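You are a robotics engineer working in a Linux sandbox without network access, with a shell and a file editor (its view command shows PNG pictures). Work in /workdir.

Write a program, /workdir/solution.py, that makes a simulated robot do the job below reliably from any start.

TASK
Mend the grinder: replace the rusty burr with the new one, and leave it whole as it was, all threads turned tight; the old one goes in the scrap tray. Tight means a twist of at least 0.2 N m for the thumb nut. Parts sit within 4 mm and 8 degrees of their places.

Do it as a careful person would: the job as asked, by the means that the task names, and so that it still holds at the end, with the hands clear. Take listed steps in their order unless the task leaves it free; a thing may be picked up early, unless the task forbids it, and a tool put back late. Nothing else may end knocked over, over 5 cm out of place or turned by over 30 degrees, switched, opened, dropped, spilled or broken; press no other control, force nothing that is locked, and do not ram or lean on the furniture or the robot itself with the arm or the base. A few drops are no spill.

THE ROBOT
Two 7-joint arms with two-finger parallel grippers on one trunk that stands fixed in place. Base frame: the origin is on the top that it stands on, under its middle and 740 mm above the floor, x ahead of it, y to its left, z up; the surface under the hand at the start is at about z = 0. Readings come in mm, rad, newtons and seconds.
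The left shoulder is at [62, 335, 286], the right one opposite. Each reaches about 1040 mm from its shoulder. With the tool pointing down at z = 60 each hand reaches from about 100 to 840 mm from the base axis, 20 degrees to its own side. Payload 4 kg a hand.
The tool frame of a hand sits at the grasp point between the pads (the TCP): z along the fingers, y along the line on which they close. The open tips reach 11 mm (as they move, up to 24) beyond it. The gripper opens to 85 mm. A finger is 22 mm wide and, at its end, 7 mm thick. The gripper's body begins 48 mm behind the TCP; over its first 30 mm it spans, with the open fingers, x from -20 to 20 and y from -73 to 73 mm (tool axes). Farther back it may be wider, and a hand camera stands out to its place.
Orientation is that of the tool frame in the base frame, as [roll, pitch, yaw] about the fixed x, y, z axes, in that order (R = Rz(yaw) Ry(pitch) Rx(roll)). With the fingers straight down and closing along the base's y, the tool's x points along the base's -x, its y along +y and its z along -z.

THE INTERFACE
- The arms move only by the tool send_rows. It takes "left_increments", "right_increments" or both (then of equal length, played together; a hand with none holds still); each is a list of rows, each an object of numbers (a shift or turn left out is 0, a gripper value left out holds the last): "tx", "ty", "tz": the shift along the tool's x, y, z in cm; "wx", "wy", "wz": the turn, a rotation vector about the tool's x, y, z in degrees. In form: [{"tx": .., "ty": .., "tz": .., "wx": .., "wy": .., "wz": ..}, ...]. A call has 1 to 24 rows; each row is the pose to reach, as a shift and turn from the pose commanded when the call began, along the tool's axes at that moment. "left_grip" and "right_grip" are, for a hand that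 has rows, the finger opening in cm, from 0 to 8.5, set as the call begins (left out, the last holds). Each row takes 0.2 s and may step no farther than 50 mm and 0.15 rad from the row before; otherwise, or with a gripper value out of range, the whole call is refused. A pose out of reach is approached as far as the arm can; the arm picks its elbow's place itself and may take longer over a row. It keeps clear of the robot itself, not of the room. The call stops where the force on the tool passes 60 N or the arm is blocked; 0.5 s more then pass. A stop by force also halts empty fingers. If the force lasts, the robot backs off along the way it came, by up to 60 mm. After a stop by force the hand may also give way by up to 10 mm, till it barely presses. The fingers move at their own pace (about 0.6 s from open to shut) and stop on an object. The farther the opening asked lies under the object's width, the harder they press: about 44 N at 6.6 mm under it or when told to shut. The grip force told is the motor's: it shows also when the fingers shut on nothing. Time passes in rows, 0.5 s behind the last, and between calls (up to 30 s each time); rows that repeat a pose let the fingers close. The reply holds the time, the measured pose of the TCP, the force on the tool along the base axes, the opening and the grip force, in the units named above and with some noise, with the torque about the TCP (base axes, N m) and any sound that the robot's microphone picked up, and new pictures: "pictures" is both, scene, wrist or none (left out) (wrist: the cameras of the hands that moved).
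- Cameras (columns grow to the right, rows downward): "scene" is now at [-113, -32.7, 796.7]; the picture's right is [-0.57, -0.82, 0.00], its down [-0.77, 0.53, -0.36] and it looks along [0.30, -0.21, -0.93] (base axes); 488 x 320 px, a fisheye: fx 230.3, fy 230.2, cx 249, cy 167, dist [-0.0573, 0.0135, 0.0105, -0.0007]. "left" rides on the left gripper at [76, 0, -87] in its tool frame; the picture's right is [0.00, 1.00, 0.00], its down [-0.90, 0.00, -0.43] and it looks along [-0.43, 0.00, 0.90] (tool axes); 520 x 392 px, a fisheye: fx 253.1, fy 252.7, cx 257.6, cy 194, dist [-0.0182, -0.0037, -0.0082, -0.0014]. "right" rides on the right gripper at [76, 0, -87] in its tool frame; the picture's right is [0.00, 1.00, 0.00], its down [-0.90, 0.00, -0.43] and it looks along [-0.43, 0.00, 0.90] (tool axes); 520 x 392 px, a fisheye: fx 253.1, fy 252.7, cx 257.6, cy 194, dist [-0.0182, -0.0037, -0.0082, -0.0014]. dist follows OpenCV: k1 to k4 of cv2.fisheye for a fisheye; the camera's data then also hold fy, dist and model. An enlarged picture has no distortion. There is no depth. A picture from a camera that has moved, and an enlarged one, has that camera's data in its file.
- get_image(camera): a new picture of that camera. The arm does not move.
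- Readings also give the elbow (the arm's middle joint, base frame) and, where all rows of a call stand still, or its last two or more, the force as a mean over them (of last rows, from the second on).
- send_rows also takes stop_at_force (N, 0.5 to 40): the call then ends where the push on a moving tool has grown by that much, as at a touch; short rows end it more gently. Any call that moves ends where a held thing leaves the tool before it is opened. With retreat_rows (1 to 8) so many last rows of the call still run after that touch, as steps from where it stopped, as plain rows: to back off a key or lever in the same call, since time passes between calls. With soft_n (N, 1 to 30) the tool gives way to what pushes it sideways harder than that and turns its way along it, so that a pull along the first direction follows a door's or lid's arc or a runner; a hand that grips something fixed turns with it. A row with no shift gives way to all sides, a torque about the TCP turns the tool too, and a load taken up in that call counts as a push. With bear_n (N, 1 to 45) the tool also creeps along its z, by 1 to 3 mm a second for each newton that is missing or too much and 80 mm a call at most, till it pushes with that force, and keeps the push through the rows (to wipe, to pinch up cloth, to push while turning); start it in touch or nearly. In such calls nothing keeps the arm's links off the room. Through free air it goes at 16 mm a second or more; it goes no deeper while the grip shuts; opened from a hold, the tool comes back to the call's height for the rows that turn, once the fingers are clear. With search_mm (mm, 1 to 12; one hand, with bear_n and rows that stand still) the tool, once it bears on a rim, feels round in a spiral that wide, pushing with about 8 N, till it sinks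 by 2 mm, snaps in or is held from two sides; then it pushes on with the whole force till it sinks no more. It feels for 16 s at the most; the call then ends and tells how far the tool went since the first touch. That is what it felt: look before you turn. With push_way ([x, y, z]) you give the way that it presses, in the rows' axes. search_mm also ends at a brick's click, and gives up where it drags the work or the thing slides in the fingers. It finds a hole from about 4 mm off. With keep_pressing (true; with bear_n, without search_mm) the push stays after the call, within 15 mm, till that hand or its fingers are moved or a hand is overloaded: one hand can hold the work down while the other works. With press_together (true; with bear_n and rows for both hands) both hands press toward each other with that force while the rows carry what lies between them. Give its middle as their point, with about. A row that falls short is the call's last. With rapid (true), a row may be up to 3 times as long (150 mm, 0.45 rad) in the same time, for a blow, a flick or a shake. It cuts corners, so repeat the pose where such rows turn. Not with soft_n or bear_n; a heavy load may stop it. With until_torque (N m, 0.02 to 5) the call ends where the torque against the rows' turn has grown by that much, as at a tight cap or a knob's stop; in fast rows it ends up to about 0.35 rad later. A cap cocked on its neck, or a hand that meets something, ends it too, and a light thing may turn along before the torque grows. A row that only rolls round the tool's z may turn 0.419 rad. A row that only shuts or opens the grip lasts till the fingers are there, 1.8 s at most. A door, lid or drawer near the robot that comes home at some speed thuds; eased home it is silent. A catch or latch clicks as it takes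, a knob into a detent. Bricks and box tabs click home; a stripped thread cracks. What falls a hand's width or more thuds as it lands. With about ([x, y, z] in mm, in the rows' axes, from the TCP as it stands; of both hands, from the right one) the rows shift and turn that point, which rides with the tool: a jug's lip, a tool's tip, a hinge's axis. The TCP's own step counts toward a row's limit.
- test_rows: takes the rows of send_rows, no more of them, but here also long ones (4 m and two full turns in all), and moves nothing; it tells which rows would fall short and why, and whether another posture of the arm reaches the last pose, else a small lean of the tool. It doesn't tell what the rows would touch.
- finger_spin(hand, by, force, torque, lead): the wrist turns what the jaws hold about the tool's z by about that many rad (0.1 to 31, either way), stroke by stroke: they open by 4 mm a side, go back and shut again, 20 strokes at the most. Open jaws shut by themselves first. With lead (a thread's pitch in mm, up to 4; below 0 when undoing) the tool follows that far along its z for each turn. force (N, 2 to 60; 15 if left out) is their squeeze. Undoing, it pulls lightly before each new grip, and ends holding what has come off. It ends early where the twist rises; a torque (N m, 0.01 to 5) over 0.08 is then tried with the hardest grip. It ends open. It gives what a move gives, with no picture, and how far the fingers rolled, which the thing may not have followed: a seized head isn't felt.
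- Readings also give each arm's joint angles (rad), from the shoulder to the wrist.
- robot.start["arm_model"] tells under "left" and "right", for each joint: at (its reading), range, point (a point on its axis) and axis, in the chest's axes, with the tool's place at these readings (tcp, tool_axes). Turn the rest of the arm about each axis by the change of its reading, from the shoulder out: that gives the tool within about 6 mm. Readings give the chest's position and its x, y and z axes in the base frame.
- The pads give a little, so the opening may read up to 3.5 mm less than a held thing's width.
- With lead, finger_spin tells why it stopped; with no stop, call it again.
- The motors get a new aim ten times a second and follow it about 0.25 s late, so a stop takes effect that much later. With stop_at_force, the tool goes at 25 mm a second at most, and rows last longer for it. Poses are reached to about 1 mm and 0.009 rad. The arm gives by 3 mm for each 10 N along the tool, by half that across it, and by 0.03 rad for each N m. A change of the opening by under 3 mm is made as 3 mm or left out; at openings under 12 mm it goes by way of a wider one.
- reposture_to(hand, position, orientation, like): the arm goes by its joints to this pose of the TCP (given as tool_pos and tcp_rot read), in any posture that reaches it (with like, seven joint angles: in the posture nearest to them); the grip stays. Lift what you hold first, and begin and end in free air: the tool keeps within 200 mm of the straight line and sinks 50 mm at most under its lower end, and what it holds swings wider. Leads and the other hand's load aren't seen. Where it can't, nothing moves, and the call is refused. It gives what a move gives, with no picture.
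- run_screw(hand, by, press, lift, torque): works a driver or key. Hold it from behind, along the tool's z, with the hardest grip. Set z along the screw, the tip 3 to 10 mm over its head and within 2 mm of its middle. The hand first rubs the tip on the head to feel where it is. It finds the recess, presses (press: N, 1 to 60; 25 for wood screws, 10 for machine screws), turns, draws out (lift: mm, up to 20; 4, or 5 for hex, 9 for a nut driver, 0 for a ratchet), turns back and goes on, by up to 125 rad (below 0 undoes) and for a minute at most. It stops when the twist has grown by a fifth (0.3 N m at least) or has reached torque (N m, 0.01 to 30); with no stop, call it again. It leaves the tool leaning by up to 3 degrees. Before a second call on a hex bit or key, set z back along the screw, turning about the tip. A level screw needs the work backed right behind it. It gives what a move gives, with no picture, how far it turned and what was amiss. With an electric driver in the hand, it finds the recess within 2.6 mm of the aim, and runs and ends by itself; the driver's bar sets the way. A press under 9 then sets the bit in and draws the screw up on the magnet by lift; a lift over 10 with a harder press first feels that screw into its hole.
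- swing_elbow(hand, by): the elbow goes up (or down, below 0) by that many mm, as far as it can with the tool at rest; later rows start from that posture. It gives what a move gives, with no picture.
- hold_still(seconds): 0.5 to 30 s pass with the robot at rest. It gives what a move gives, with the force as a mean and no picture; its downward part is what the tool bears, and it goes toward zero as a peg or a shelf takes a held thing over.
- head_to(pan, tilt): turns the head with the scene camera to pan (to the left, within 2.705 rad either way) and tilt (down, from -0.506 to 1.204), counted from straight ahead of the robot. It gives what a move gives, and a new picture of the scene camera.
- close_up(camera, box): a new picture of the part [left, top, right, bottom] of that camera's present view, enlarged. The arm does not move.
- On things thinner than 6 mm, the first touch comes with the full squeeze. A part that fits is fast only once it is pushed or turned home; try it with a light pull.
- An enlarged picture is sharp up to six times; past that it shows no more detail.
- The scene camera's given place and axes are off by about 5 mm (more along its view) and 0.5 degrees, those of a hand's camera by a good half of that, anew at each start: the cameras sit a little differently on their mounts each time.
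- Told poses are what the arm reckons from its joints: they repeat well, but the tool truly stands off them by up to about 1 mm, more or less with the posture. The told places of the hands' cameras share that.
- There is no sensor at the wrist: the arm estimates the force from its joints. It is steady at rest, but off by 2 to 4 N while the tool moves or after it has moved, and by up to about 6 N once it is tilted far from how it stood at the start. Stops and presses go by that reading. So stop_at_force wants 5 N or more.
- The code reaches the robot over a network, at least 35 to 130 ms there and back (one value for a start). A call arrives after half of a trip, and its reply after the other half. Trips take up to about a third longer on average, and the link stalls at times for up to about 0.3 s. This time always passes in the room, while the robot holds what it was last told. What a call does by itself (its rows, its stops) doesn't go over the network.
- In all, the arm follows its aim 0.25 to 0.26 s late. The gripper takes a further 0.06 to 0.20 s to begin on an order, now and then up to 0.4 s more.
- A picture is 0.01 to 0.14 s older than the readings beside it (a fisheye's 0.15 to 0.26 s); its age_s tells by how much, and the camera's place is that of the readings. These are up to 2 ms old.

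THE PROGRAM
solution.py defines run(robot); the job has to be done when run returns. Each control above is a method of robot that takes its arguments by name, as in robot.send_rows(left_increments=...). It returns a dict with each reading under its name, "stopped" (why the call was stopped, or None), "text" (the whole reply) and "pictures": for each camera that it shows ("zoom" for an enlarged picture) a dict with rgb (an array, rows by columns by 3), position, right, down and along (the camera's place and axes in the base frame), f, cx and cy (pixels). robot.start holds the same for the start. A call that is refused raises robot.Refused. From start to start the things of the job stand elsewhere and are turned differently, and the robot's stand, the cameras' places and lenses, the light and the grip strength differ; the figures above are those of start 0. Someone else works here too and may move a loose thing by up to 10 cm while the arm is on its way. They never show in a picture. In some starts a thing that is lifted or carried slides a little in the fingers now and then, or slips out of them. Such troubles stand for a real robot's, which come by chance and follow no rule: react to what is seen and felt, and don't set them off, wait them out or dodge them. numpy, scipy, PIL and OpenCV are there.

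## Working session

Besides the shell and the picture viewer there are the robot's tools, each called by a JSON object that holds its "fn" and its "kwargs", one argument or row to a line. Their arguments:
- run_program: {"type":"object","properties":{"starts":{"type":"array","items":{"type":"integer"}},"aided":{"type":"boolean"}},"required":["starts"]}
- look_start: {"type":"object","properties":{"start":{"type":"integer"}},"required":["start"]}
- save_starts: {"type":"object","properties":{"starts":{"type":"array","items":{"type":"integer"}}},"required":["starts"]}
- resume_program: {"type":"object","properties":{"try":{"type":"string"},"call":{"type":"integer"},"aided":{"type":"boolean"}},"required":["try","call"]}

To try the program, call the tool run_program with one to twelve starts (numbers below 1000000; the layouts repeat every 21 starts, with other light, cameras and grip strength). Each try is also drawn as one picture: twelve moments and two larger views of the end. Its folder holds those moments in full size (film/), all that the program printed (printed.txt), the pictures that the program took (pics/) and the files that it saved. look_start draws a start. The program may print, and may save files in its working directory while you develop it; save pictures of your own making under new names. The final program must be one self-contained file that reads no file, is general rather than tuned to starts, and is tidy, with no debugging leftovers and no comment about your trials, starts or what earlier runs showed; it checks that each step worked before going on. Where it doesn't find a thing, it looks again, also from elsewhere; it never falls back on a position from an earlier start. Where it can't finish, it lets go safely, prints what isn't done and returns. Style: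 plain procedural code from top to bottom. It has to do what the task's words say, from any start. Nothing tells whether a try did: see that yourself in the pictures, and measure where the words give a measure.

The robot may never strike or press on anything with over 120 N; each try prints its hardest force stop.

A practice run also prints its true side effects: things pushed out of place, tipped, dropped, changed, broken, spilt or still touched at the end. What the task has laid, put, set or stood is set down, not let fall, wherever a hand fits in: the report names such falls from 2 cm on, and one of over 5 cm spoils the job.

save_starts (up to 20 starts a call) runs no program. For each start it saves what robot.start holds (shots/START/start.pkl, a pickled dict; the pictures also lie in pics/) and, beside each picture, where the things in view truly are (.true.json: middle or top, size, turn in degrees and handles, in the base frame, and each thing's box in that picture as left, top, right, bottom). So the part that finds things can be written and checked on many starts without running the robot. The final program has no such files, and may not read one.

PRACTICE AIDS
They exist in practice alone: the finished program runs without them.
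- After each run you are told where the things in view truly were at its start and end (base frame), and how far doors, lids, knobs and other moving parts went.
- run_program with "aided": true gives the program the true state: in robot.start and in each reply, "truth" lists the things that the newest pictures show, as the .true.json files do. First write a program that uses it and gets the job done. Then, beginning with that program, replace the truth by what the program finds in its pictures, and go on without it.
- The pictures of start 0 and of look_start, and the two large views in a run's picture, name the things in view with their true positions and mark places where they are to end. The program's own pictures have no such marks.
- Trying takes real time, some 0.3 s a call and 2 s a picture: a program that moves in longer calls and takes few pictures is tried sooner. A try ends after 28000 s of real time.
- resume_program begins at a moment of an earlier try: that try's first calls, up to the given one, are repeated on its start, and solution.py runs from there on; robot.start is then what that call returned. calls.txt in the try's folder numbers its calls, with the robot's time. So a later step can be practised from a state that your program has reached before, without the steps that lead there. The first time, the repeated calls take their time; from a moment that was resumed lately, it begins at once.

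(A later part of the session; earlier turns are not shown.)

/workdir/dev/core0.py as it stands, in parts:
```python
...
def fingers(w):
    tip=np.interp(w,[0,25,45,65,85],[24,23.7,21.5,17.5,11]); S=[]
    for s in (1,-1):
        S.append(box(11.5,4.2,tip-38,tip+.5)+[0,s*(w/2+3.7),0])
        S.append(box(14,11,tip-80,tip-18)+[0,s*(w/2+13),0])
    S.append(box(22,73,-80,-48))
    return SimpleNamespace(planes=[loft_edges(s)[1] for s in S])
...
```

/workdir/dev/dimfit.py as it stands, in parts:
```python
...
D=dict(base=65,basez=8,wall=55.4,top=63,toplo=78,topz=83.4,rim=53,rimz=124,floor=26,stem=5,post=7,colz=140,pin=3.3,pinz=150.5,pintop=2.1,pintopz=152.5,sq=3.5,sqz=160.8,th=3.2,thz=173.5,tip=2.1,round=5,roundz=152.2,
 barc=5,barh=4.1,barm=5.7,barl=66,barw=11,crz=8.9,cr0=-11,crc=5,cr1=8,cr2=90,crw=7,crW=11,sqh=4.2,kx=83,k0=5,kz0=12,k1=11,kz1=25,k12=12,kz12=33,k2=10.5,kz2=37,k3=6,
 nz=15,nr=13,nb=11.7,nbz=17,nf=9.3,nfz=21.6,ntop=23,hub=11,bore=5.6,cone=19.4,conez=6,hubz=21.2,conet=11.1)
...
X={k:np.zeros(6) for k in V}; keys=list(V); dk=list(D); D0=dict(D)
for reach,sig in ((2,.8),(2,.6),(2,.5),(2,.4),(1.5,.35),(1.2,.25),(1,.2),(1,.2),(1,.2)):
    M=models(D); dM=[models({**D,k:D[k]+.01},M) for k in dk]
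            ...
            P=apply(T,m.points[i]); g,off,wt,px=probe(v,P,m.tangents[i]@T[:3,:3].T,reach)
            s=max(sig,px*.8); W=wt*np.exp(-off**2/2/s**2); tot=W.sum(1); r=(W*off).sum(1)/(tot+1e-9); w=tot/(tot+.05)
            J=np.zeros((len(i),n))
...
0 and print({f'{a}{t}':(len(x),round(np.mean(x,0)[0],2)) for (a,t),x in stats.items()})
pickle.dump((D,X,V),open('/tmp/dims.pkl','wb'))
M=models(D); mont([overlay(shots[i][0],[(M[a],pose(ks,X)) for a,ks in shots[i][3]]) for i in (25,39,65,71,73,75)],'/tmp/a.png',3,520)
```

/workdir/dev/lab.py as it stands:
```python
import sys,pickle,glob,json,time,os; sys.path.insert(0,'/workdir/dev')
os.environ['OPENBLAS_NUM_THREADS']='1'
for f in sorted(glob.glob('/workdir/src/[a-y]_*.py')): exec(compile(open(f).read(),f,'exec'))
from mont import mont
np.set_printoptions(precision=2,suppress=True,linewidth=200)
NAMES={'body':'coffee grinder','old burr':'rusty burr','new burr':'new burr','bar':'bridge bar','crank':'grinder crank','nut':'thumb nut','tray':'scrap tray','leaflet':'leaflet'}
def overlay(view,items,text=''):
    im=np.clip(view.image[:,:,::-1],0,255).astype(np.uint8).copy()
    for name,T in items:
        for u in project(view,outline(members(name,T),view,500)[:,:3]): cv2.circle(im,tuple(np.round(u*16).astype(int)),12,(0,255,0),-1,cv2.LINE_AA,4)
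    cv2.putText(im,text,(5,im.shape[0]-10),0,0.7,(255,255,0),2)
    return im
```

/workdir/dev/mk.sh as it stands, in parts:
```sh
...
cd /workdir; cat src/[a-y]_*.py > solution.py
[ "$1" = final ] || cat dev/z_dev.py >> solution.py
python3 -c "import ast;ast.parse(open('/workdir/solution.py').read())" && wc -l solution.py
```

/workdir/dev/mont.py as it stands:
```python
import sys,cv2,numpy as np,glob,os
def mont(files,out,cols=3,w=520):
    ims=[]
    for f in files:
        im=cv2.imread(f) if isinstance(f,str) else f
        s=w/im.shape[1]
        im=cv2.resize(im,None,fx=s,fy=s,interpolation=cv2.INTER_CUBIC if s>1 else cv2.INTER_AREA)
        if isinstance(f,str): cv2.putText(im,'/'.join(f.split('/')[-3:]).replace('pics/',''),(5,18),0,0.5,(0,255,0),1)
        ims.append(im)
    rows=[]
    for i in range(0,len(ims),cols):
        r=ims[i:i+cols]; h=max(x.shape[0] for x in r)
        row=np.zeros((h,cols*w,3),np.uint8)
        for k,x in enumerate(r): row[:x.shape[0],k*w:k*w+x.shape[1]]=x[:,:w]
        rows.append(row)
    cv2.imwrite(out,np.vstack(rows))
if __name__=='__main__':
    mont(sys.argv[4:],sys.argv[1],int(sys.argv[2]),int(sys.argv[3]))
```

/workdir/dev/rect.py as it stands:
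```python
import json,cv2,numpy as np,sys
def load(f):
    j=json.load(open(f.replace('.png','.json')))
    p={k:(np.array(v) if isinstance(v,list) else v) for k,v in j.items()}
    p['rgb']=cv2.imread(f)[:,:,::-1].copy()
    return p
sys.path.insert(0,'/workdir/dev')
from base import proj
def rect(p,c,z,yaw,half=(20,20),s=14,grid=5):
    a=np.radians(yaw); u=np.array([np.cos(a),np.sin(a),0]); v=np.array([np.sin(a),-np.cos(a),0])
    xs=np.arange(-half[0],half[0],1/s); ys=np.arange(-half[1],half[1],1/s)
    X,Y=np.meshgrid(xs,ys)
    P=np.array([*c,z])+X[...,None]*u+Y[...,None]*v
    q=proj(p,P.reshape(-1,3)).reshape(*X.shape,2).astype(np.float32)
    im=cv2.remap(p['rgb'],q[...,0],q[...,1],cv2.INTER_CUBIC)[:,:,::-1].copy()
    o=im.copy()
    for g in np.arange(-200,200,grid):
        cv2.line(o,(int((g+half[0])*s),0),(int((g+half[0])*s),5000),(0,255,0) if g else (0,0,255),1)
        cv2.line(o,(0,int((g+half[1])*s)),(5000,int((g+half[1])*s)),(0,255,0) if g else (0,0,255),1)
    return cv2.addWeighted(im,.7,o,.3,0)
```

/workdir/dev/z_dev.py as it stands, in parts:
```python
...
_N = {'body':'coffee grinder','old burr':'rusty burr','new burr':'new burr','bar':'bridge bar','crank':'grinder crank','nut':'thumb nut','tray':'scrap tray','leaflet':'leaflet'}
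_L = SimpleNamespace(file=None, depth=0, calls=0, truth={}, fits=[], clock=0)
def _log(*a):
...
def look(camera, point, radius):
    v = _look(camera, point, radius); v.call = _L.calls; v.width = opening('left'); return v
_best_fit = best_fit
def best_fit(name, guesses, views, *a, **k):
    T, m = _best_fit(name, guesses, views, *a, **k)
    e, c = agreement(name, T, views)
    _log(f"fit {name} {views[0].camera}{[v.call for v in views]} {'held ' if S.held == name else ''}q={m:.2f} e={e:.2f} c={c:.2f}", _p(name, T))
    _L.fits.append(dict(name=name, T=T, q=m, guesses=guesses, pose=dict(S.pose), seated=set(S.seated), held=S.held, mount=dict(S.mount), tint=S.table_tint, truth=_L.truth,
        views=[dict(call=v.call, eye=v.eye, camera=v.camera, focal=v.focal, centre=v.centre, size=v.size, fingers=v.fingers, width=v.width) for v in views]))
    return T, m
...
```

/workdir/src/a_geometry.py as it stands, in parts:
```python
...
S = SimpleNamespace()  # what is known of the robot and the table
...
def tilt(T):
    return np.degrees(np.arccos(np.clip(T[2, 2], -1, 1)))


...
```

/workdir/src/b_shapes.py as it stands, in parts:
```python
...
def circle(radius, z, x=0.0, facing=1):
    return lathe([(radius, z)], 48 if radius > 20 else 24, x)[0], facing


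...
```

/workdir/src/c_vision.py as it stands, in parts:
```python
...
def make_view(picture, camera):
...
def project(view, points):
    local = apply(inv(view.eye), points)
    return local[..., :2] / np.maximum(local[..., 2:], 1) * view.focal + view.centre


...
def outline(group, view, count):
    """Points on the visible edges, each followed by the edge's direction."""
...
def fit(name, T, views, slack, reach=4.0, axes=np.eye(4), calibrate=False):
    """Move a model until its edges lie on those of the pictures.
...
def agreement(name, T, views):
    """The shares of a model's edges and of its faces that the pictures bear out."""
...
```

```bash
cd /workdir; cut -c1-210 runs/015_start6/log.txt
```

```text
  14.7 #4    survey()
  14.7 #4      overview()
  17.1 #8      fit leaflet scene[8] q=0.37 e=0.37 c=0.82 [123.3, 556.2, 1.0] h72 t0.1
  17.1 #9      fit leaflet scene[9] q=0.38 e=0.38 c=0.90 [886.9, 314.6, -0.1] h-89 t0.0
  17.1 #10     fit leaflet scene[10] q=0.41 e=0.41 c=0.59 [871.3, -568.4, 5.6] h-28 t0.1
  17.1 #11     fit leaflet scene[11] q=0.77 e=0.77 c=0.69 [666.1, -122.6, -5.3] h-91 t0.4
  17.1 #12     fit body scene[12] q=0.55 e=0.55 c=0.86 [428.1, 218.1, -13.7] h-106 t0.1 [true d[3.2, -9.9, -13.7] h-106 t0]
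  17.1 #13     fit tray scene[13] q=0.77 e=0.77 c=0.96 [267.5, -212.9, -7.4] h113 t0.5 [true d[-5.4, -10.8, -7.9] h-67 t0]
  17.1 #14     fit new burr scene[14] q=0.49 e=0.49 c=1.00 [87.5, -10.1, 21.8] h180 t103.2 [true d[-147.9, -60.1, -7.7] h-119 t0]
  17.1 #15     fit new burr scene[15] q=0.52 e=0.52 c=0.52 [205.1, 40.2, -2.0] h1 t0.5 [true d[-6.8, -9.7, -2.0] h-119 t0]
  17.1 #16     fit new burr scene[16] q=0.25 e=0.25 c=0.97 [211.5, -176.0, 52.0] h-37 t178.1 [true d[-1.3, -226.0, 4.0] h-119 t0]
  17.1 #17     fit new burr scene[17] q=0.18 e=0.18 c=1.00 [286.4, -227.0, 27.6] h-32 t109.3 [true d[93.6, -289.1, -4.3] h-119 t0]
  17.1 #18     fit new burr scene[18] q=0.37 e=0.37 c=1.00 [282.1, -246.8, 25.7] h-159 t104.7 [true d[48.7, -305.7, -4.4] h-119 t0]
  17.1 #18     calibrate()
  31.8 #22       fit body left[21, 22] q=0.67 e=0.67 c=0.74 [427.2, 229.3, 2.6] h-106 t0.1 [true d[2.2, 1.1, 2.6] h-106 t0]
  37.3 #28       fit body left[27, 28] q=0.63 e=0.63 c=0.74 [427.1, 224.2, 2.1] h-106 t0.2 [true d[1.9, -3.7, 2.1] h-106 t0]
  42.6 #34       fit body left[33, 34] q=0.70 e=0.70 c=0.67 [431.7, 225.3, 2.2] h-106 t0.2 [true d[6.5, -2.8, 2.2] h-106 t0]
  42.6 #36     calibrate() -> {'left'} [-2.48, -2.63, 1.77] [-0.12, -0.03, -0.22] [428.9, 226.7, 0.0] h-106 t0.0 [true d[3.9, -1.3, 0.0] h-106 t0]
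  42.6 #36   spin_nut(10)
  54.1 #41     fit body left[40, 41] q=0.62 e=0.62 c=0.79 [428.9, 226.7, -0.0] h-106 t0.0 [true d[3.9, -1.3, -0.0] h-106 t0]
  54.1 #42     fit nut left[42] q=0.82 e=0.82 c=0.81 [429.2, 226.8, 161.6] h-106 t0.8 [true d[1.1, -0.3, 0.1] h-106 t0]
 160.5 #87     fit body left[86, 87] q=0.58 e=0.58 c=0.72 [428.3, 226.4, -0.0] h-106 t0.0 [true d[3.3, -1.6, -0.0] h-105 t0]
 160.5 #88     fit nut left[88] q=0.80 e=0.80 c=0.95 [428.0, 226.4, 167.5] h-108 t0.2 [true d[-0.0, -0.6, 0.0] h132 t0]
 160.5 #90   plan(nut,table) -> table lean 0 twist 13 grip [-0.0, -0.0, 26.7]
 167.5 #94     fit body left[93, 94] q=0.62 e=0.62 c=0.69 [428.9, 226.4, -0.0] h-106 t0.0 [true d[3.9, -1.6, -0.0] h-105 t0]
 167.5 #95     fit nut left[95] q=0.85 e=0.85 c=0.94 [428.6, 226.4, 168.0] h-108 t0.2 [true d[0.7, -0.7, 0.5] h132 t0]
 175.6 #99   pick(nut) -> True w=25.9
 175.6 #99   set_down(table)
 178.7 #102      fit nut left[102] held q=0.81 e=0.81 c=0.93 [448.9, 380.1, 43.4] h-85 t0.8 [true d[-0.3, -1.0, -2.1] h155 t1]
 178.7 #102    see_held() -> True in hand [-1.57, 0.17, 29.03] tilt 0.7
 185.7 #107    fit nut left[107] q=0.80 e=0.80 c=0.90 [451.3, 381.0, -0.0] h-85 t0.0 [true d[0.3, 0.0, -0.5] h155 t0]
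 185.7 #107  bring(nut,table)
 185.7 #107  bring(crank,table)
 185.7 #109    plan(crank,table) -> table lean 0 twist -89 grip [1.0, 0.0, 25.2]
 193.1 #113      fit body left[112, 113] q=0.68 e=0.68 c=0.74 [428.9, 226.3, -0.0] h-105 t0.0 [true d[3.9, -1.7, -0.0] h-105 t0]
 193.1 #114      fit crank left[114] q=0.75 e=0.75 c=0.99 [429.1, 226.1, 152.8] h-105 t0.1 [true d[-0.1, -0.3, -0.6] h-105 t0]
 201.5 #118    pick(crank) -> True w=22.0
 201.5 #118    set_down(table)
 204.6 #121        fit crank left[121] held q=0.76 e=0.76 c=0.95 [360.0, 101.1, 44.3] h-104 t0.0 [true d[-0.1, -0.8, -0.2] h-104 t0]
 204.6 #121      see_held() -> True in hand [-0.3, -0.46, 25.29] tilt 0.2
 212.2 #126      fit crank left[126] q=0.70 e=0.70 c=0.93 [360.3, 102.0, -0.0] h-104 t0.0 [true d[0.2, -0.8, -0.5] h-104 t0]
 212.2 #126  bring(bar,table)
 212.2 #128    plan(bar,table) -> table lean 0 twist -89 grip [0.0, 0.0, 25.2]
 216.7 #132      fit body left[131, 132] q=0.67 e=0.67 c=0.76 [428.5, 226.2, -0.0] h-106 t0.0 [true d[3.5, -1.8, -0.0] h-105 t0]
 216.7 #133      fit bar left[133] q=0.78 e=0.78 c=0.99 [428.7, 226.4, 142.6] h-106 t0.3 [true d[-0.2, -0.7, -0.4] h-106 t0]
 226.2 #137    pick(bar) -> True w=22.0
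 226.2 #137    set_down(table)
 230.1 #140        fit bar left[140] held q=0.81 e=0.81 c=0.88 [290.2, 400.7, 44.7] h-45 t0.2 [true d[0.2, -0.3, -1.3] h-44 t0]
 230.1 #140      see_held() -> True in hand [0.45, -0.59, 25.46] tilt 0.1
 237.3 #145      fit bar left[145] q=0.77 e=0.77 c=0.91 [290.6, 400.1, -0.0] h-44 t0.0 [true d[0.6, -0.9, -0.0] h-44 t0]
 237.3 #145  bring(old burr,tray)
 237.3 #147    plan(old burr,tray) -> tray lean 0 twist 1 grip [-0.0, 0.0, 54.7]
 242.3 #151      fit body left[150, 151] q=0.64 e=0.64 c=0.79 [429.0, 226.6, -0.0] h-105 t0.0 [true d[4.0, -1.4, -0.0] h-105 t0]
 242.3 #152      fit old burr left[152] q=0.66 e=0.66 c=0.97 [429.0, 226.4, 93.3] h-112 t0.1 [true d[0.1, -0.7, -0.7] h-105 t0]
 253.7 #156    pick(old burr) -> True w=22.0
 253.7 #156    set_down(tray)
 259.0 #159      fit tray left[159] q=0.76 e=0.76 c=0.95 [273.5, -202.5, -0.0] h113 t0.0 [true d[0.5, -0.5, -0.5] h-67 t0]
 259.0 #160        fit old burr left[160] held q=0.51 e=0.51 c=0.95 [267.6, -212.0, 49.0] h-155 t0.7 [true d[-0.3, -0.7, 0.0] h-159 t0]
 259.0 #160      see_held() -> True in hand [0.86, 0.0, 54.78] tilt 0.8
 267.0 #165      fit old burr left[165] q=0.60 e=0.60 c=0.98 [267.9, -212.7, 4.0] h-151 t0.0 [true d[-0.1, -0.7, 0.0] h-159 t0]
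 267.0 #165  bring(new burr,shaft)
 267.0 #167    plan(new burr,shaft) -> shaft lean 0 twist 5 grip [0.0, 0.0, 54.7]
 271.4 #170      fit new burr left[170] q=0.44 e=0.54 c=0.41 [212.4, 49.9, -0.0] h-5 t0.0 [true d[0.4, -0.1, -0.0] h-119 t0]
 271.4 #170    pick(new burr) -> False w=42.1
 271.4 #172    plan(new burr,shaft) -> shaft lean 0 twist 7 grip [0.0, 0.0, 54.7]
 274.2 #175      fit new burr left[175] q=0.44 e=0.55 c=0.40 [212.3, 50.7, -0.0] h6 t0.0 [true d[0.3, 0.7, -0.0] h-119 t0]
 281.6 #179    pick(new burr) -> True w=20.5
 281.6 #179    insert()
 285.9 #182        fit new burr left[182] held q=0.56 e=0.56 c=0.61 [429.6, 226.9, 197.7] h45 t0.7 [true d[0.5, 0.1, -0.3] h-82 t0]
 285.9 #182      see_held() -> True in hand [1.33, 0.2, 54.87] tilt 0.8
 285.9 #184      fit body left[183, 184] q=0.68 e=0.68 c=0.75 [428.7, 226.8, -0.0] h-105 t0.0 [true d[3.7, -1.2, -0.0] h-105 t0]
 291.5 #188      steer() -> err [-0.66, -0.46, -0.27] bias [0.66, -0.17] ang 0.11
 300.1 #191        fit new burr left[191] held q=0.61 e=0.61 c=1.00 [428.8, 226.7, 94.1] h44 t0.4 [true d[-0.0, -0.3, 0.1] h-82 t0]
 300.1 #191      see_held() -> True in hand [0.81, 0.31, 54.61] tilt 0.5
 303.8 #195      fit body left[194, 195] q=0.62 e=0.62 c=0.83 [429.0, 226.6, -0.0] h-105 t0.0 [true d[4.0, -1.4, -0.0] h-105 t0]
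 303.8 #196      fit new burr left[196] q=0.59 e=0.59 c=1.00 [429.2, 226.9, 94.1] h38 t0.1 [true d[0.2, -0.0, 0.1] h-82 t0]
 303.8 #196    insert() -> True
 303.8 #196  bring(bar,shaft)
 303.8 #198    plan(bar,shaft) -> shaft lean 0 twist -60 grip [0.0, 0.0, 25.2]
 310.1 #201      fit bar left[201] q=0.80 e=0.80 c=0.90 [290.5, 399.9, -0.0] h-44 t0.0 [true d[0.5, -1.1, -0.0] h-44 t0]
 318.0 #205    pick(bar) -> True w=22.0
 318.0 #205    insert()
 322.1 #208        fit bar left[208] held q=0.67 e=0.67 c=0.96 [430.0, 227.2, 197.6] h-105 t0.6 [true d[-0.0, -0.9, -0.4] h-105 t0]
 322.1 #208      see_held() -> True in hand [0.29, -0.65, 26.86] tilt 0.5
 322.1 #210      fit body left[209, 210] q=0.66 e=0.66 c=0.92 [428.6, 226.5, -0.0] h-105 t0.0 [true d[3.6, -1.5, -0.0] h-105 t0]
 327.6 #214      steer() -> err [0.37, -0.95, 0.84] bias [-0.66, -0.39] ang 0.29
 331.5 #216        fit bar left[216] held q=0.69 e=0.69 c=0.96 [428.2, 226.5, 142.3] h-105 t0.4 [true d[0.2, -0.5, -0.7] h-105 t0]
 331.5 #216      see_held() -> True in hand [0.02, -0.38, 26.61] tilt 0.7
 335.1 #220      fit body left[219, 220] q=0.63 e=0.63 c=0.89 [428.4, 226.6, -0.0] h-105 t0.0 [true d[3.4, -1.4, -0.0] h-105 t0]
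 335.1 #221      fit bar left[221] q=0.77 e=0.77 c=0.99 [428.1, 226.6, 142.7] h-105 t0.3 [true d[0.1, -0.4, -0.3] h-105 t0]
 335.1 #221    insert() -> True
 335.1 #221  bring(crank,shaft)
 335.1 #223    plan(crank,shaft) -> shaft lean 0 twist -66 grip [1.0, 0.0, 25.2]
 340.5 #226      fit crank left[226] q=0.69 e=0.69 c=0.92 [360.7, 101.8, 0.0] h-104 t0.0 [true d[0.6, -1.0, -0.5] h-104 t0]
 347.7 #230    pick(crank) -> True w=22.0
 347.7 #230    insert()
 351.0 #233        fit crank left[233] held q=0.68 e=0.68 c=0.98 [428.6, 227.1, 198.6] h-105 t0.3 [true d[0.3, -0.5, 0.1] h-105 t0]
 351.0 #233      see_held() -> True in hand [0.14, -0.61, 25.28] tilt 0.4
 351.0 #235      fit body left[234, 235] q=0.69 e=0.69 c=0.74 [428.6, 226.4, -0.0] h-106 t0.0 [true d[3.6, -1.6, -0.0] h-105 t0]
 356.5 #239      steer() -> err [0.83, -0.53, 0.51] bias [-0.13, -0.4] ang 0.35
 359.6 #241        fit crank left[241] held q=0.68 e=0.68 c=0.97 [428.9, 226.1, 153.0] h-105 t0.4 [true d[0.7, -0.4, -0.5] h-105 t0]
 359.6 #241      see_held() -> True in hand [-0.35, -0.58, 25.21] tilt 0.2
 363.2 #245      fit body left[244, 245] q=0.68 e=0.68 c=0.90 [428.6, 226.6, 0.0] h-105 t0.0 [true d[3.6, -1.4, 0.0] h-105 t0]
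 363.2 #246      fit crank left[246] q=0.74 e=0.74 c=0.99 [428.6, 226.5, 153.2] h-105 t0.1 [true d[0.5, -0.1, -0.2] h-105 t0]
 363.2 #246    insert() -> True
 363.2 #246  bring(nut,shaft)
 363.2 #248    plan(nut,shaft) -> shaft lean 0 twist 13 grip [-0.0, -0.0, 26.7]
 371.3 #251      fit nut left[251] q=0.80 e=0.80 c=0.88 [451.4, 380.7, -0.0] h-85 t0.0 [true d[0.4, -0.3, -0.5] h155 t0]
 378.5 #255    pick(nut) -> True w=25.9
 378.5 #255    insert()
 382.2 #258        fit nut left[258] held q=0.77 e=0.77 c=0.93 [427.6, 227.9, 197.1] h-135 t0.4 [true d[-0.5, -0.0, -1.4] h105 t0]
 382.2 #258      see_held() -> True in hand [-0.91, 0.1, 28.8] tilt 0.4
 382.2 #260      fit body left[259, 260] q=0.61 e=0.61 c=0.80 [428.6, 226.5, -0.0] h-105 t0.0 [true d[3.6, -1.5, -0.0] h-105 t0]
 386.3 #262      steer() -> err [-0.17, 0.18, 0.51] bias [0.27, -0.58] ang 0.36
 388.1 #264        fit nut left[264] held q=0.79 e=0.79 c=0.91 [428.0, 227.0, 166.4] h-135 t0.3 [true d[-1.0, -0.0, -1.1] h105 t0]
 388.1 #264      see_held() -> True in hand [-1.06, -0.05, 29.1] tilt 0.7
 392.0 #268      fit body left[267, 268] q=0.62 e=0.62 c=0.85 [428.6, 226.7, -0.0] h-105 t0.0 [true d[3.6, -1.3, -0.0] h-106 t0]
 392.0 #269      fit nut left[269] q=0.75 e=0.75 c=0.93 [428.6, 226.6, 168.1] h-135 t0.4 [true d[-0.3, -0.5, 0.6] h105 t0]
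 392.0 #269    insert() -> True
 392.0 #269  tighten_nut()
 392.0 #269    spin_nut(-8)
 399.4 #273      fit body left[272, 273] q=0.67 e=0.67 c=0.79 [428.5, 226.9, -0.0] h-106 t0.0 [true d[3.5, -1.1, -0.0] h-106 t0]
 399.4 #274      fit nut left[274] q=0.78 e=0.78 c=0.94 [428.5, 226.8, 167.9] h-135 t0.2 [true d[-0.5, -0.1, 0.4] h105 t0]
 483.3 #311      fit body left[310, 311] q=0.56 e=0.56 c=0.89 [430.2, 227.5, -0.0] h-105 t0.0 [true d[4.2, -0.5, -0.0] h-105 t0]
 483.3 #312      fit nut left[312] q=0.80 e=0.80 c=0.83 [430.2, 227.6, 162.0] h-144 t0.7 [true d[1.1, -0.5, -0.5] h-24 t0]
 490.4 #316    fit body left[315, 316] q=0.64 e=0.64 c=0.81 [430.2, 227.6, -0.0] h-105 t0.0 [true d[4.2, -0.5, -0.0] h-105 t0]
 490.4 #317    fit nut left[317] q=0.79 e=0.79 c=0.94 [430.1, 227.5, 162.6] h-144 t0.3 [true d[1.2, -0.5, 0.1] h-24 t0]
 524.1 #320    * finger_spin [429.5, 227.4, 188.3] F [-0.2, 0.0, -0.7] w 38.2 ['fingers rolled: 4.241', 'strokes: 4', 'stopped: the twist at the wrist rose to the torque asked for']
 527.1 #324    fit body left[323, 324] q=0.68 e=0.68 c=0.85 [430.0, 227.4, -0.0] h-105 t0.0 [true d[4.0, -1.6, -0.0] h-105 t0]
 527.1 #325    fit nut left[325] q=0.78 e=0.78 c=0.81 [429.9, 227.5, 162.3] h-152 t0.4 [true d[0.8, -0.6, 0.8] h88 t0]
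 534.2 #326  cpu 38
```

View /workdir/runs/015_start6/film.png

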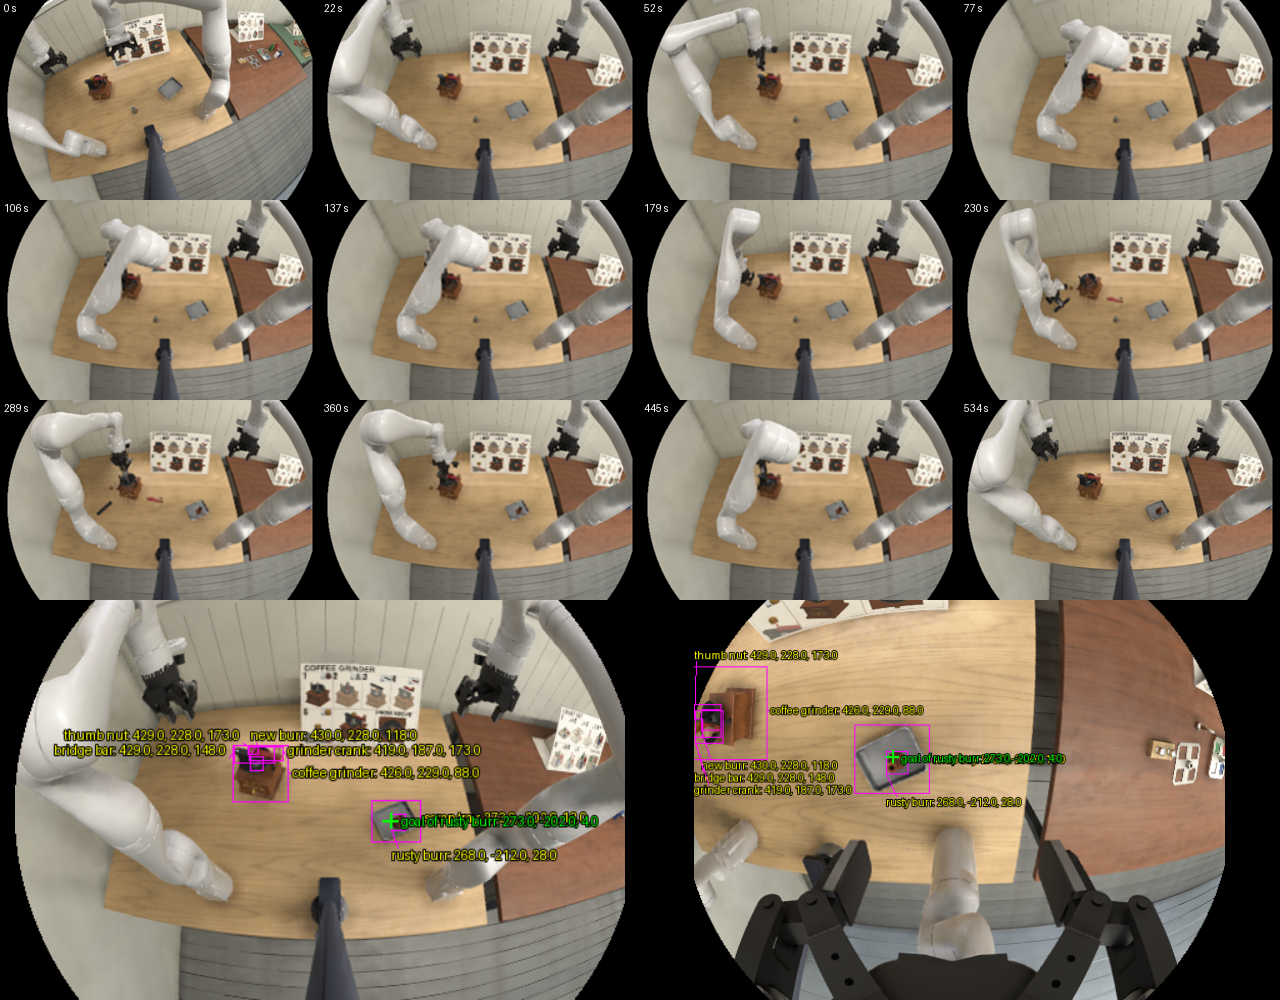

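```bash
cd /workdir/dev; cat >> lab.py <<'E'
def records(run):
    return pickle.load(open(f'/workdir/runs/{run}/fits.pkl','rb'))
def restore(run,r):
    S.pose=dict(r['pose']); S.seated=set(r['seated']); S.held=r['held']; S.mount=dict(r['mount']); S.table_tint=r['tint']; S.hand='left'; S.calibrated={'left'}
    views=[]
    for d in r['views']:
        f=f"/workdir/runs/{run}/pics/{d['call']:03d}_zoom.png"
        j=json.load(open(f.replace('.png','.json'))); j['rgb']=cv2.imread(f)[:,:,::-1].copy()
        S.now={'left_gripper_width':d['width'],'left_tool_pos':[0,0,0],'left_tcp_rot':[0,0,0]}
        if d['fingers']:
            F=d['fingers'][0][0]; S.now.update(left_tool_pos=F[:3,3],left_tcp_rot=Rotation.from_matrix(F[:3,:3]).as_euler('xyz'))
        v=make_view(j,d['camera']); v.eye=d['eye']; v.call=d['call']; views.append(v)
    return views
def rec(run,call,k=0):
    return [r for r in records(run) if call in [v['call'] for v in r['views']]][k]
def show(items,cols=3,w=520):
    ims=[]
    for run,call in items:
        r=rec(run,call); v=[v for v in restore(run,r) if v.call==call][0]
        ims.append(overlay(v,[(r['name'],r['T'])],f"{run[4:]} #{call} {r['name']} q={r['q']:.2f}"))
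    mont(ims,'/tmp/a.png',cols,w)
E
ls ../runs/015_start6/pics | head -12 | tr '\n' ' '; rm -f /tmp/a.png; python3 -c "
exec(open('/workdir/dev/lab.py').read())
show([('015_start6',c) for c in (102,258,175,182,208,233)])"
```

```text
000_left.json 000_left.png 000_right.json 000_right.png 000_scene.json 000_scene.png 008_scene.json 008_scene.png 009_zoom.json 009_zoom.png 010_zoom.json 010_zoom.png Traceback (most recent call last):
  File "<string>", line 3, in <module>
    show([('015_start6',c) for c in (102,258,175,182,208,233)])
    ~~~~^^^^^^^^^^^^^^^^^^^^^^^^^^^^^^^^^^^^^^^^^^^^^^^^^^^^^^^
  File "<string>", line 31, in show
  File "<string>", line 20, in restore
FileNotFoundError: [Errno 2] No such file or directory: '/workdir/runs/015_start6/pics/102_zoom.json'
```

View /tmp/a.png

```text
The path /tmp/a.png does not exist. Please provide a valid path.
```

```bash
cd /workdir/runs/015_start6; ls pics/*_zoom.png | sed 's#pics/##;s#_zoom.png##' | tr '\n' ' '; echo; python3 -c "
exec(open('/workdir/dev/lab.py').read())
print([v['call'] for r in records('015_start6') for v in r['views']])"; sed -n '1,12p;98,108p' calls.txt | cut -c1-120; du -sh .; df -h /workdir | tail -1
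```

```text
009 010 011 012 013 014 015 016 017 019 020 021 025 026 027 028 032 033 034 035 039 040 041 042 047 048 049 107 108 109 115 116 117 125 130 136 137 138 146 151 157 158 159 167 172 178 179 180 188 189 194 199 205 212 213 214 222 225 226 227 233 241 242 243 249 252 253 254 260 267 268 269 276 279 280 281 286 294 295 296 300 303 304 305 309 310 311 350 351 352 355 356 357 365 366 367 
[8, 9, 10, 11, 12, 13, 14, 15, 16, 17, 18, 21, 22, 27, 28, 33, 34, 40, 41, 42, 86, 87, 88, 93, 94, 95, 102, 107, 112, 113, 114, 121, 126, 131, 132, 133, 140, 145, 150, 151, 152, 159, 160, 165, 170, 175, 182, 183, 184, 191, 194, 195, 196, 201, 208, 209, 210, 216, 219, 220, 221, 226, 233, 234, 235, 241, 244, 245, 246, 251, 258, 259, 260, 264, 267, 268, 269, 272, 273, 274, 310, 311, 312, 315, 316, 317, 323, 324, 325]
1 5.5 s send_rows
2 7.5 s send_rows
3 13.0 s send_rows
4 14.7 s send_rows
5 15.8 s send_rows
6 17.1 s head_to
7 17.3 s close_up
8 17.5 s close_up
9 18.1 s close_up
10 18.8 s close_up
11 19.3 s close_up
12 19.9 s close_up
98 173.7 s send_rows
99 175.6 s send_rows
100 175.8 s test_rows
101 178.7 s send_rows
102 178.9 s close_up
103 180.6 s send_rows
104 183.0 s send_rows
105 184.1 s send_rows
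106 185.7 s send_rows
107 185.9 s close_up
108 186.6 s test_rows
33M	.
/dev/vda        252G  1.7G   80G   3% /
```

```bash
cd /workdir/dev; python3 - <<'E'
s=open('lab.py').read()
s=s.replace('''        f=f"/workdir/runs/{run}/pics/{d['call']:03d}_zoom.png"''','''        f=zoom_file(run,d)''')
s=s.replace("def restore(run,r):",'''def zoom_file(run,d):
    files=sorted(glob.glob(f'/workdir/runs/{run}/pics/*_zoom.png'),key=lambda f:int(f.split('/')[-1][:-9]))
    if 'index' in d: return files[d['index']]
    calls=[int(l.split()[0]) for l in open(f'/workdir/runs/{run}/calls.txt') if 'close_up' in l]
    return files[calls.index(d['call'])]
def restore(run,r):''')
open('lab.py','w').write(s)
s=open('z_dev.py').read()
s=s.replace("v.call = _L.calls;","v.call = _L.calls; v.index = _L.zooms; _L.zooms += 1;").replace("clock=0)","clock=0, zooms=0)").replace("dict(call=v.call,","dict(call=v.call, index=v.index,")
open('z_dev.py','w').write(s)
E
python3 -c "
exec(open('/workdir/dev/lab.py').read())
show([('015_start6',c) for c in (102,258,175,182,208,233)])"
```

```text
(no output)
```

View /tmp/a.png

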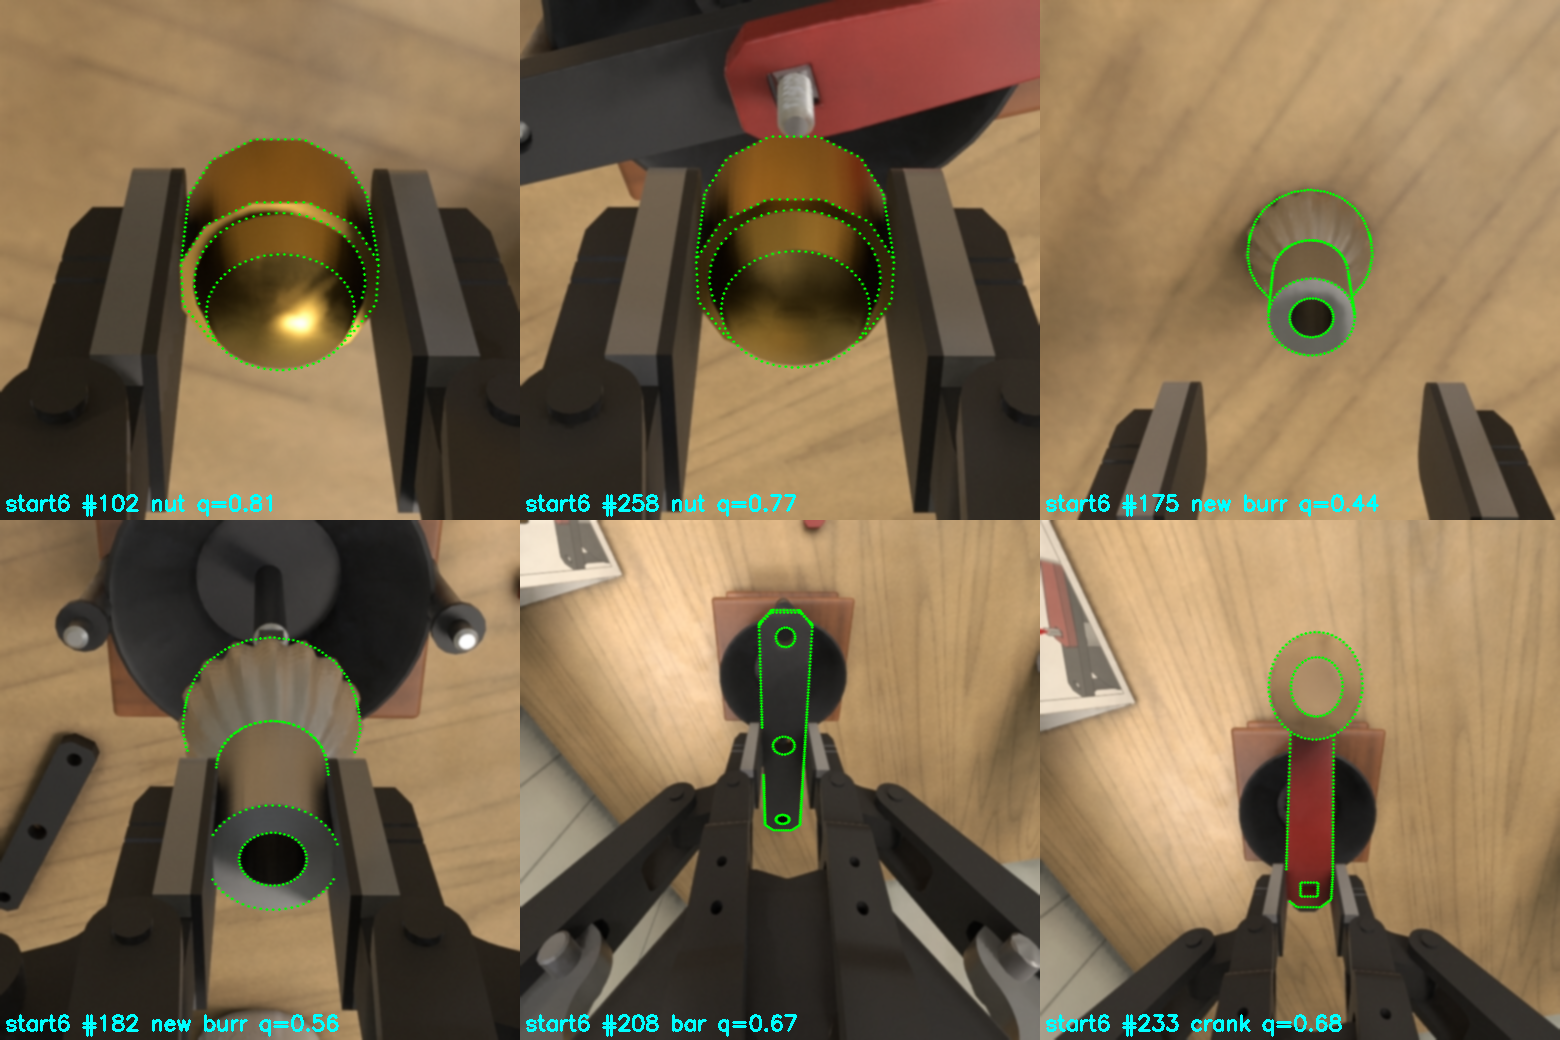

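```bash
cd /workdir/dev; cat > t2.py <<'E'
exec(open('/workdir/dev/lab.py').read())
run='015_start6'; ims=[]
for c in (102,258,264):
    r=rec(run,c); v=restore(run,r)[0]; H=v.fingers[0][0]
    raw=cv2.imread(zoom_file(run,r['views'][0]))[:,:,::-1].astype(np.float32)
    for g in (1,1.6,2.2):
        v.image=cv2.GaussianBlur(255*(raw/255)**g,(0,0),1.0)
        T=fit('nut',r['T'],[v],(6,.3,6,.5,10,10),2.5,H); print(c,g,(inv(H)@T)[:3,3],round(180-tilt(inv(H)@T),2),np.array(agreement('nut',T,[v])))
    if c!=264:
        k=4; im=cv2.resize((255*(raw[:,:,::-1]/255)**.7).astype(np.uint8),None,fx=k,fy=k,interpolation=cv2.INTER_CUBIC)
        P=project(v,outline({'nut':r['T']},v,500)[:,:3])
        for u in P: cv2.circle(im,tuple(np.round((u+.5)*k-.5).astype(int)),2,(0,255,0),-1)
        a=((P.min(0)-12)*k).astype(int); b=((P.max(0)+12)*k).astype(int); ims.append(im[a[1]:b[1],a[0]:b[0]])
mont(ims,'/tmp/a.png',2,700)
E
python3 t2.py
```

```text
102 1 [-1.53  0.15 28.96] 0.67 [0.81 0.94]
102 1.6 [-1.45  0.14 28.86] 0.72 [0.78 0.93]
102 2.2 [-1.49  0.15 28.95] 0.8 [0.7  0.93]
258 1 [-0.87  0.09 28.75] 0.46 [0.77 0.94]
258 1.6 [-0.85  0.07 28.68] 0.38 [0.74 0.93]
258 2.2 [-0.87  0.06 28.69] 0.32 [0.64 0.92]
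264 1 [-1.06 -0.04 29.09] 0.76 [0.79 0.91]
264 1.6 [-1.   -0.04 28.98] 0.73 [0.75 0.91]
264 2.2 [-0.99 -0.06 28.93] 0.64 [0.64 0.91]
```

View /tmp/a.png

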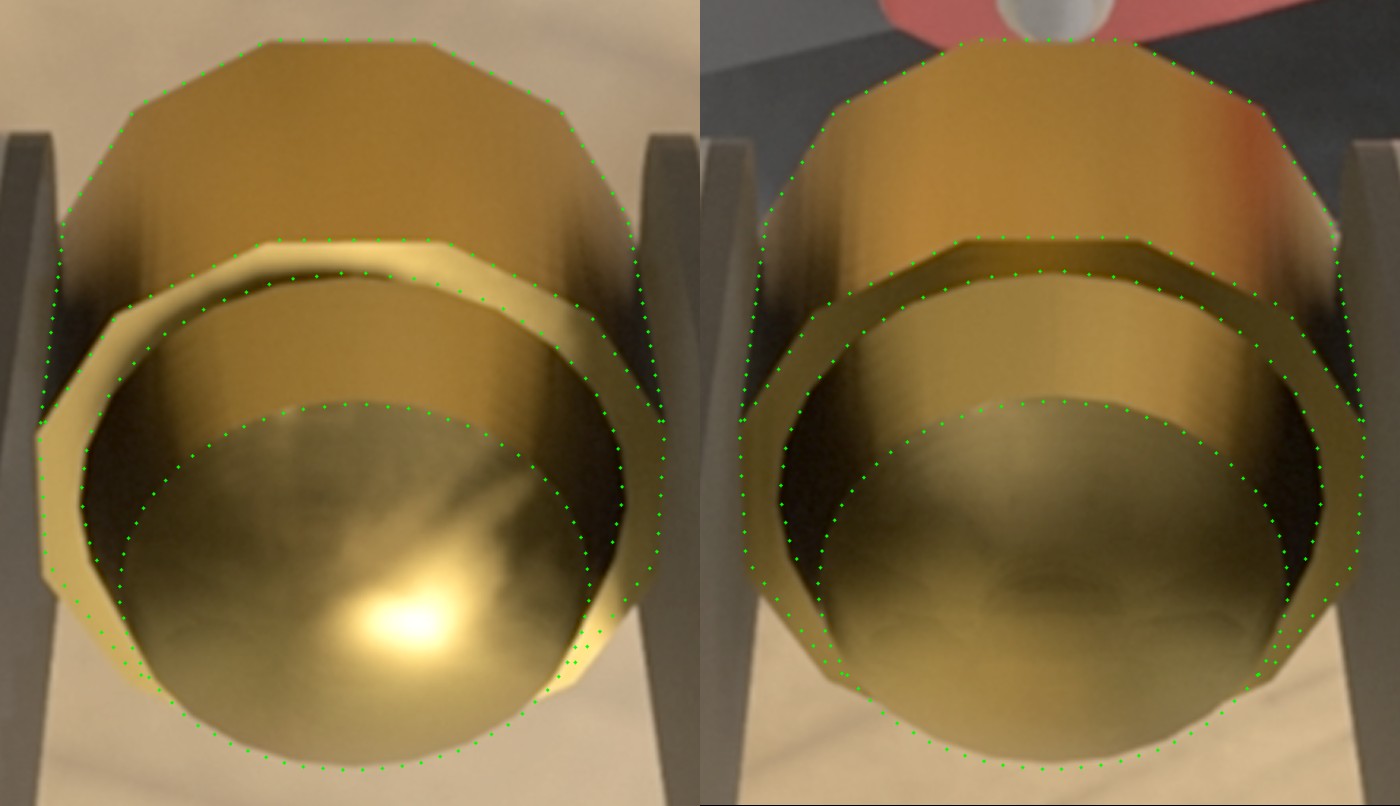

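```bash
cd /workdir/dev; python3 - <<'E'
s=open('dimfit.py').read()
s=s.replace("for reach,sig in ((2,.8),(2,.6),(2,.5),(2,.4),(1.5,.35),(1.2,.25),(1,.2),(1,.2),(1,.2)):","D,X,_=pickle.load(open('/tmp/dims.pkl','rb')); D.update(nb=10.9,nbz=15,barh=4.1,sqh=4.2,th=3.05,pintop=2.2,pintopz=152,colz=142.5); D0=dict(D)\nfor reach,sig in ((1,.2),(1,.15),(1,.12),(1,.1),(1,.1),(1,.1)):")
s=s.replace("pickle.dump((D,X,V),open('/tmp/dims.pkl','wb'))","").replace("w=tot/(tot+.05)","w=tot/(tot+.3)").replace("step","step")
s=s.replace("W=wt*np.exp","W=wt/(wt+.1)*np.exp").replace("max(sig,px*.8)","max(sig,px*.7)")
open('dimfit2.py','w').write(s)
E
python3 dimfit2.py
```

```text
base=65.21(0.06) basez=8.66(0.59) wall=55.09(0.18) top=63.06(0.05) toplo=79.51(0.77) topz=83.28(0.13) rim=53.01(0.05) rimz=123.95(0.08) floor=26.04(0.03) stem=5.47(0.06) post=7.95(0.06) colz=143.04(0.28) pin=3.50(0.11) pinz=149.31(0.90) pintop=2.29(0.08) pintopz=152.07(0.22) sq=3.50(0.06) sqz=160.75(0.26) th=3.16(0.08) thz=173.77(0.43) tip=2.06(0.08) round=5.02(0.05) roundz=151.84(0.25) barc=4.93(0.11) barh=4.32(0.05) barm=5.84(0.13) barl=65.92(0.10) barw=10.96(0.02) crz=8.80(0.10) cr0=-10.87(0.12) crc=4.97(0.09) cr1=7.95(0.82) cr2=90.12(0.28) crw=6.85(0.06) crW=10.96(0.04) sqh=4.14(0.15) kx=83.04(0.13) k0=4.88(0.16) kz0=9.34(0.35) k1=11.80(0.10) kz1=25.79(0.43) k12=11.96(0.08) kz12=34.41(0.35) k2=10.86(0.47) kz2=36.65(0.65) k3=5.95(0.05) nz=14.98(0.09) nr=13.06(0.01) nb=11.02(0.02) nbz=14.96(0.11) nf=9.04(0.02) nfz=19.93(0.09) ntop=23.00(1.50) hub=11.02(0.03) bore=5.62(0.11) cone=19.58(0.04) conez=5.60(0.31) hubz=21.17(0.18) conet=11.07(0.05)
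s2M [1.43 1.43 2.01] [ 0.04 -0.04 -0.07]
s2G [ 2.0473e+02  1.0864e+02 -1.0000e-02] [-1.000e-02 -1.000e-02 -8.537e+01]
s6M [-2.08 -2.13  1.31] [-0.08 -0.12 -0.08]
s6G [4.2885e+02 2.2687e+02 3.0000e-02] [ 1.0000e-02  0.0000e+00 -1.0572e+02]
s13M [0.89 2.23 1.27] [-0.16 -0.26  0.04]
s13G [4.0401e+02 5.5880e+01 1.0000e-02] [ 0.000e+00 -1.000e-02 -9.061e+01]
s0M [-1.12  0.74 -3.35] [-0.18  0.4   0.21]
s0G [259.68 124.06  -0.  ] [-1.000e-02  0.000e+00 -9.758e+01]
view offsets [0.16426294 0.1616072  0.14382103]
```

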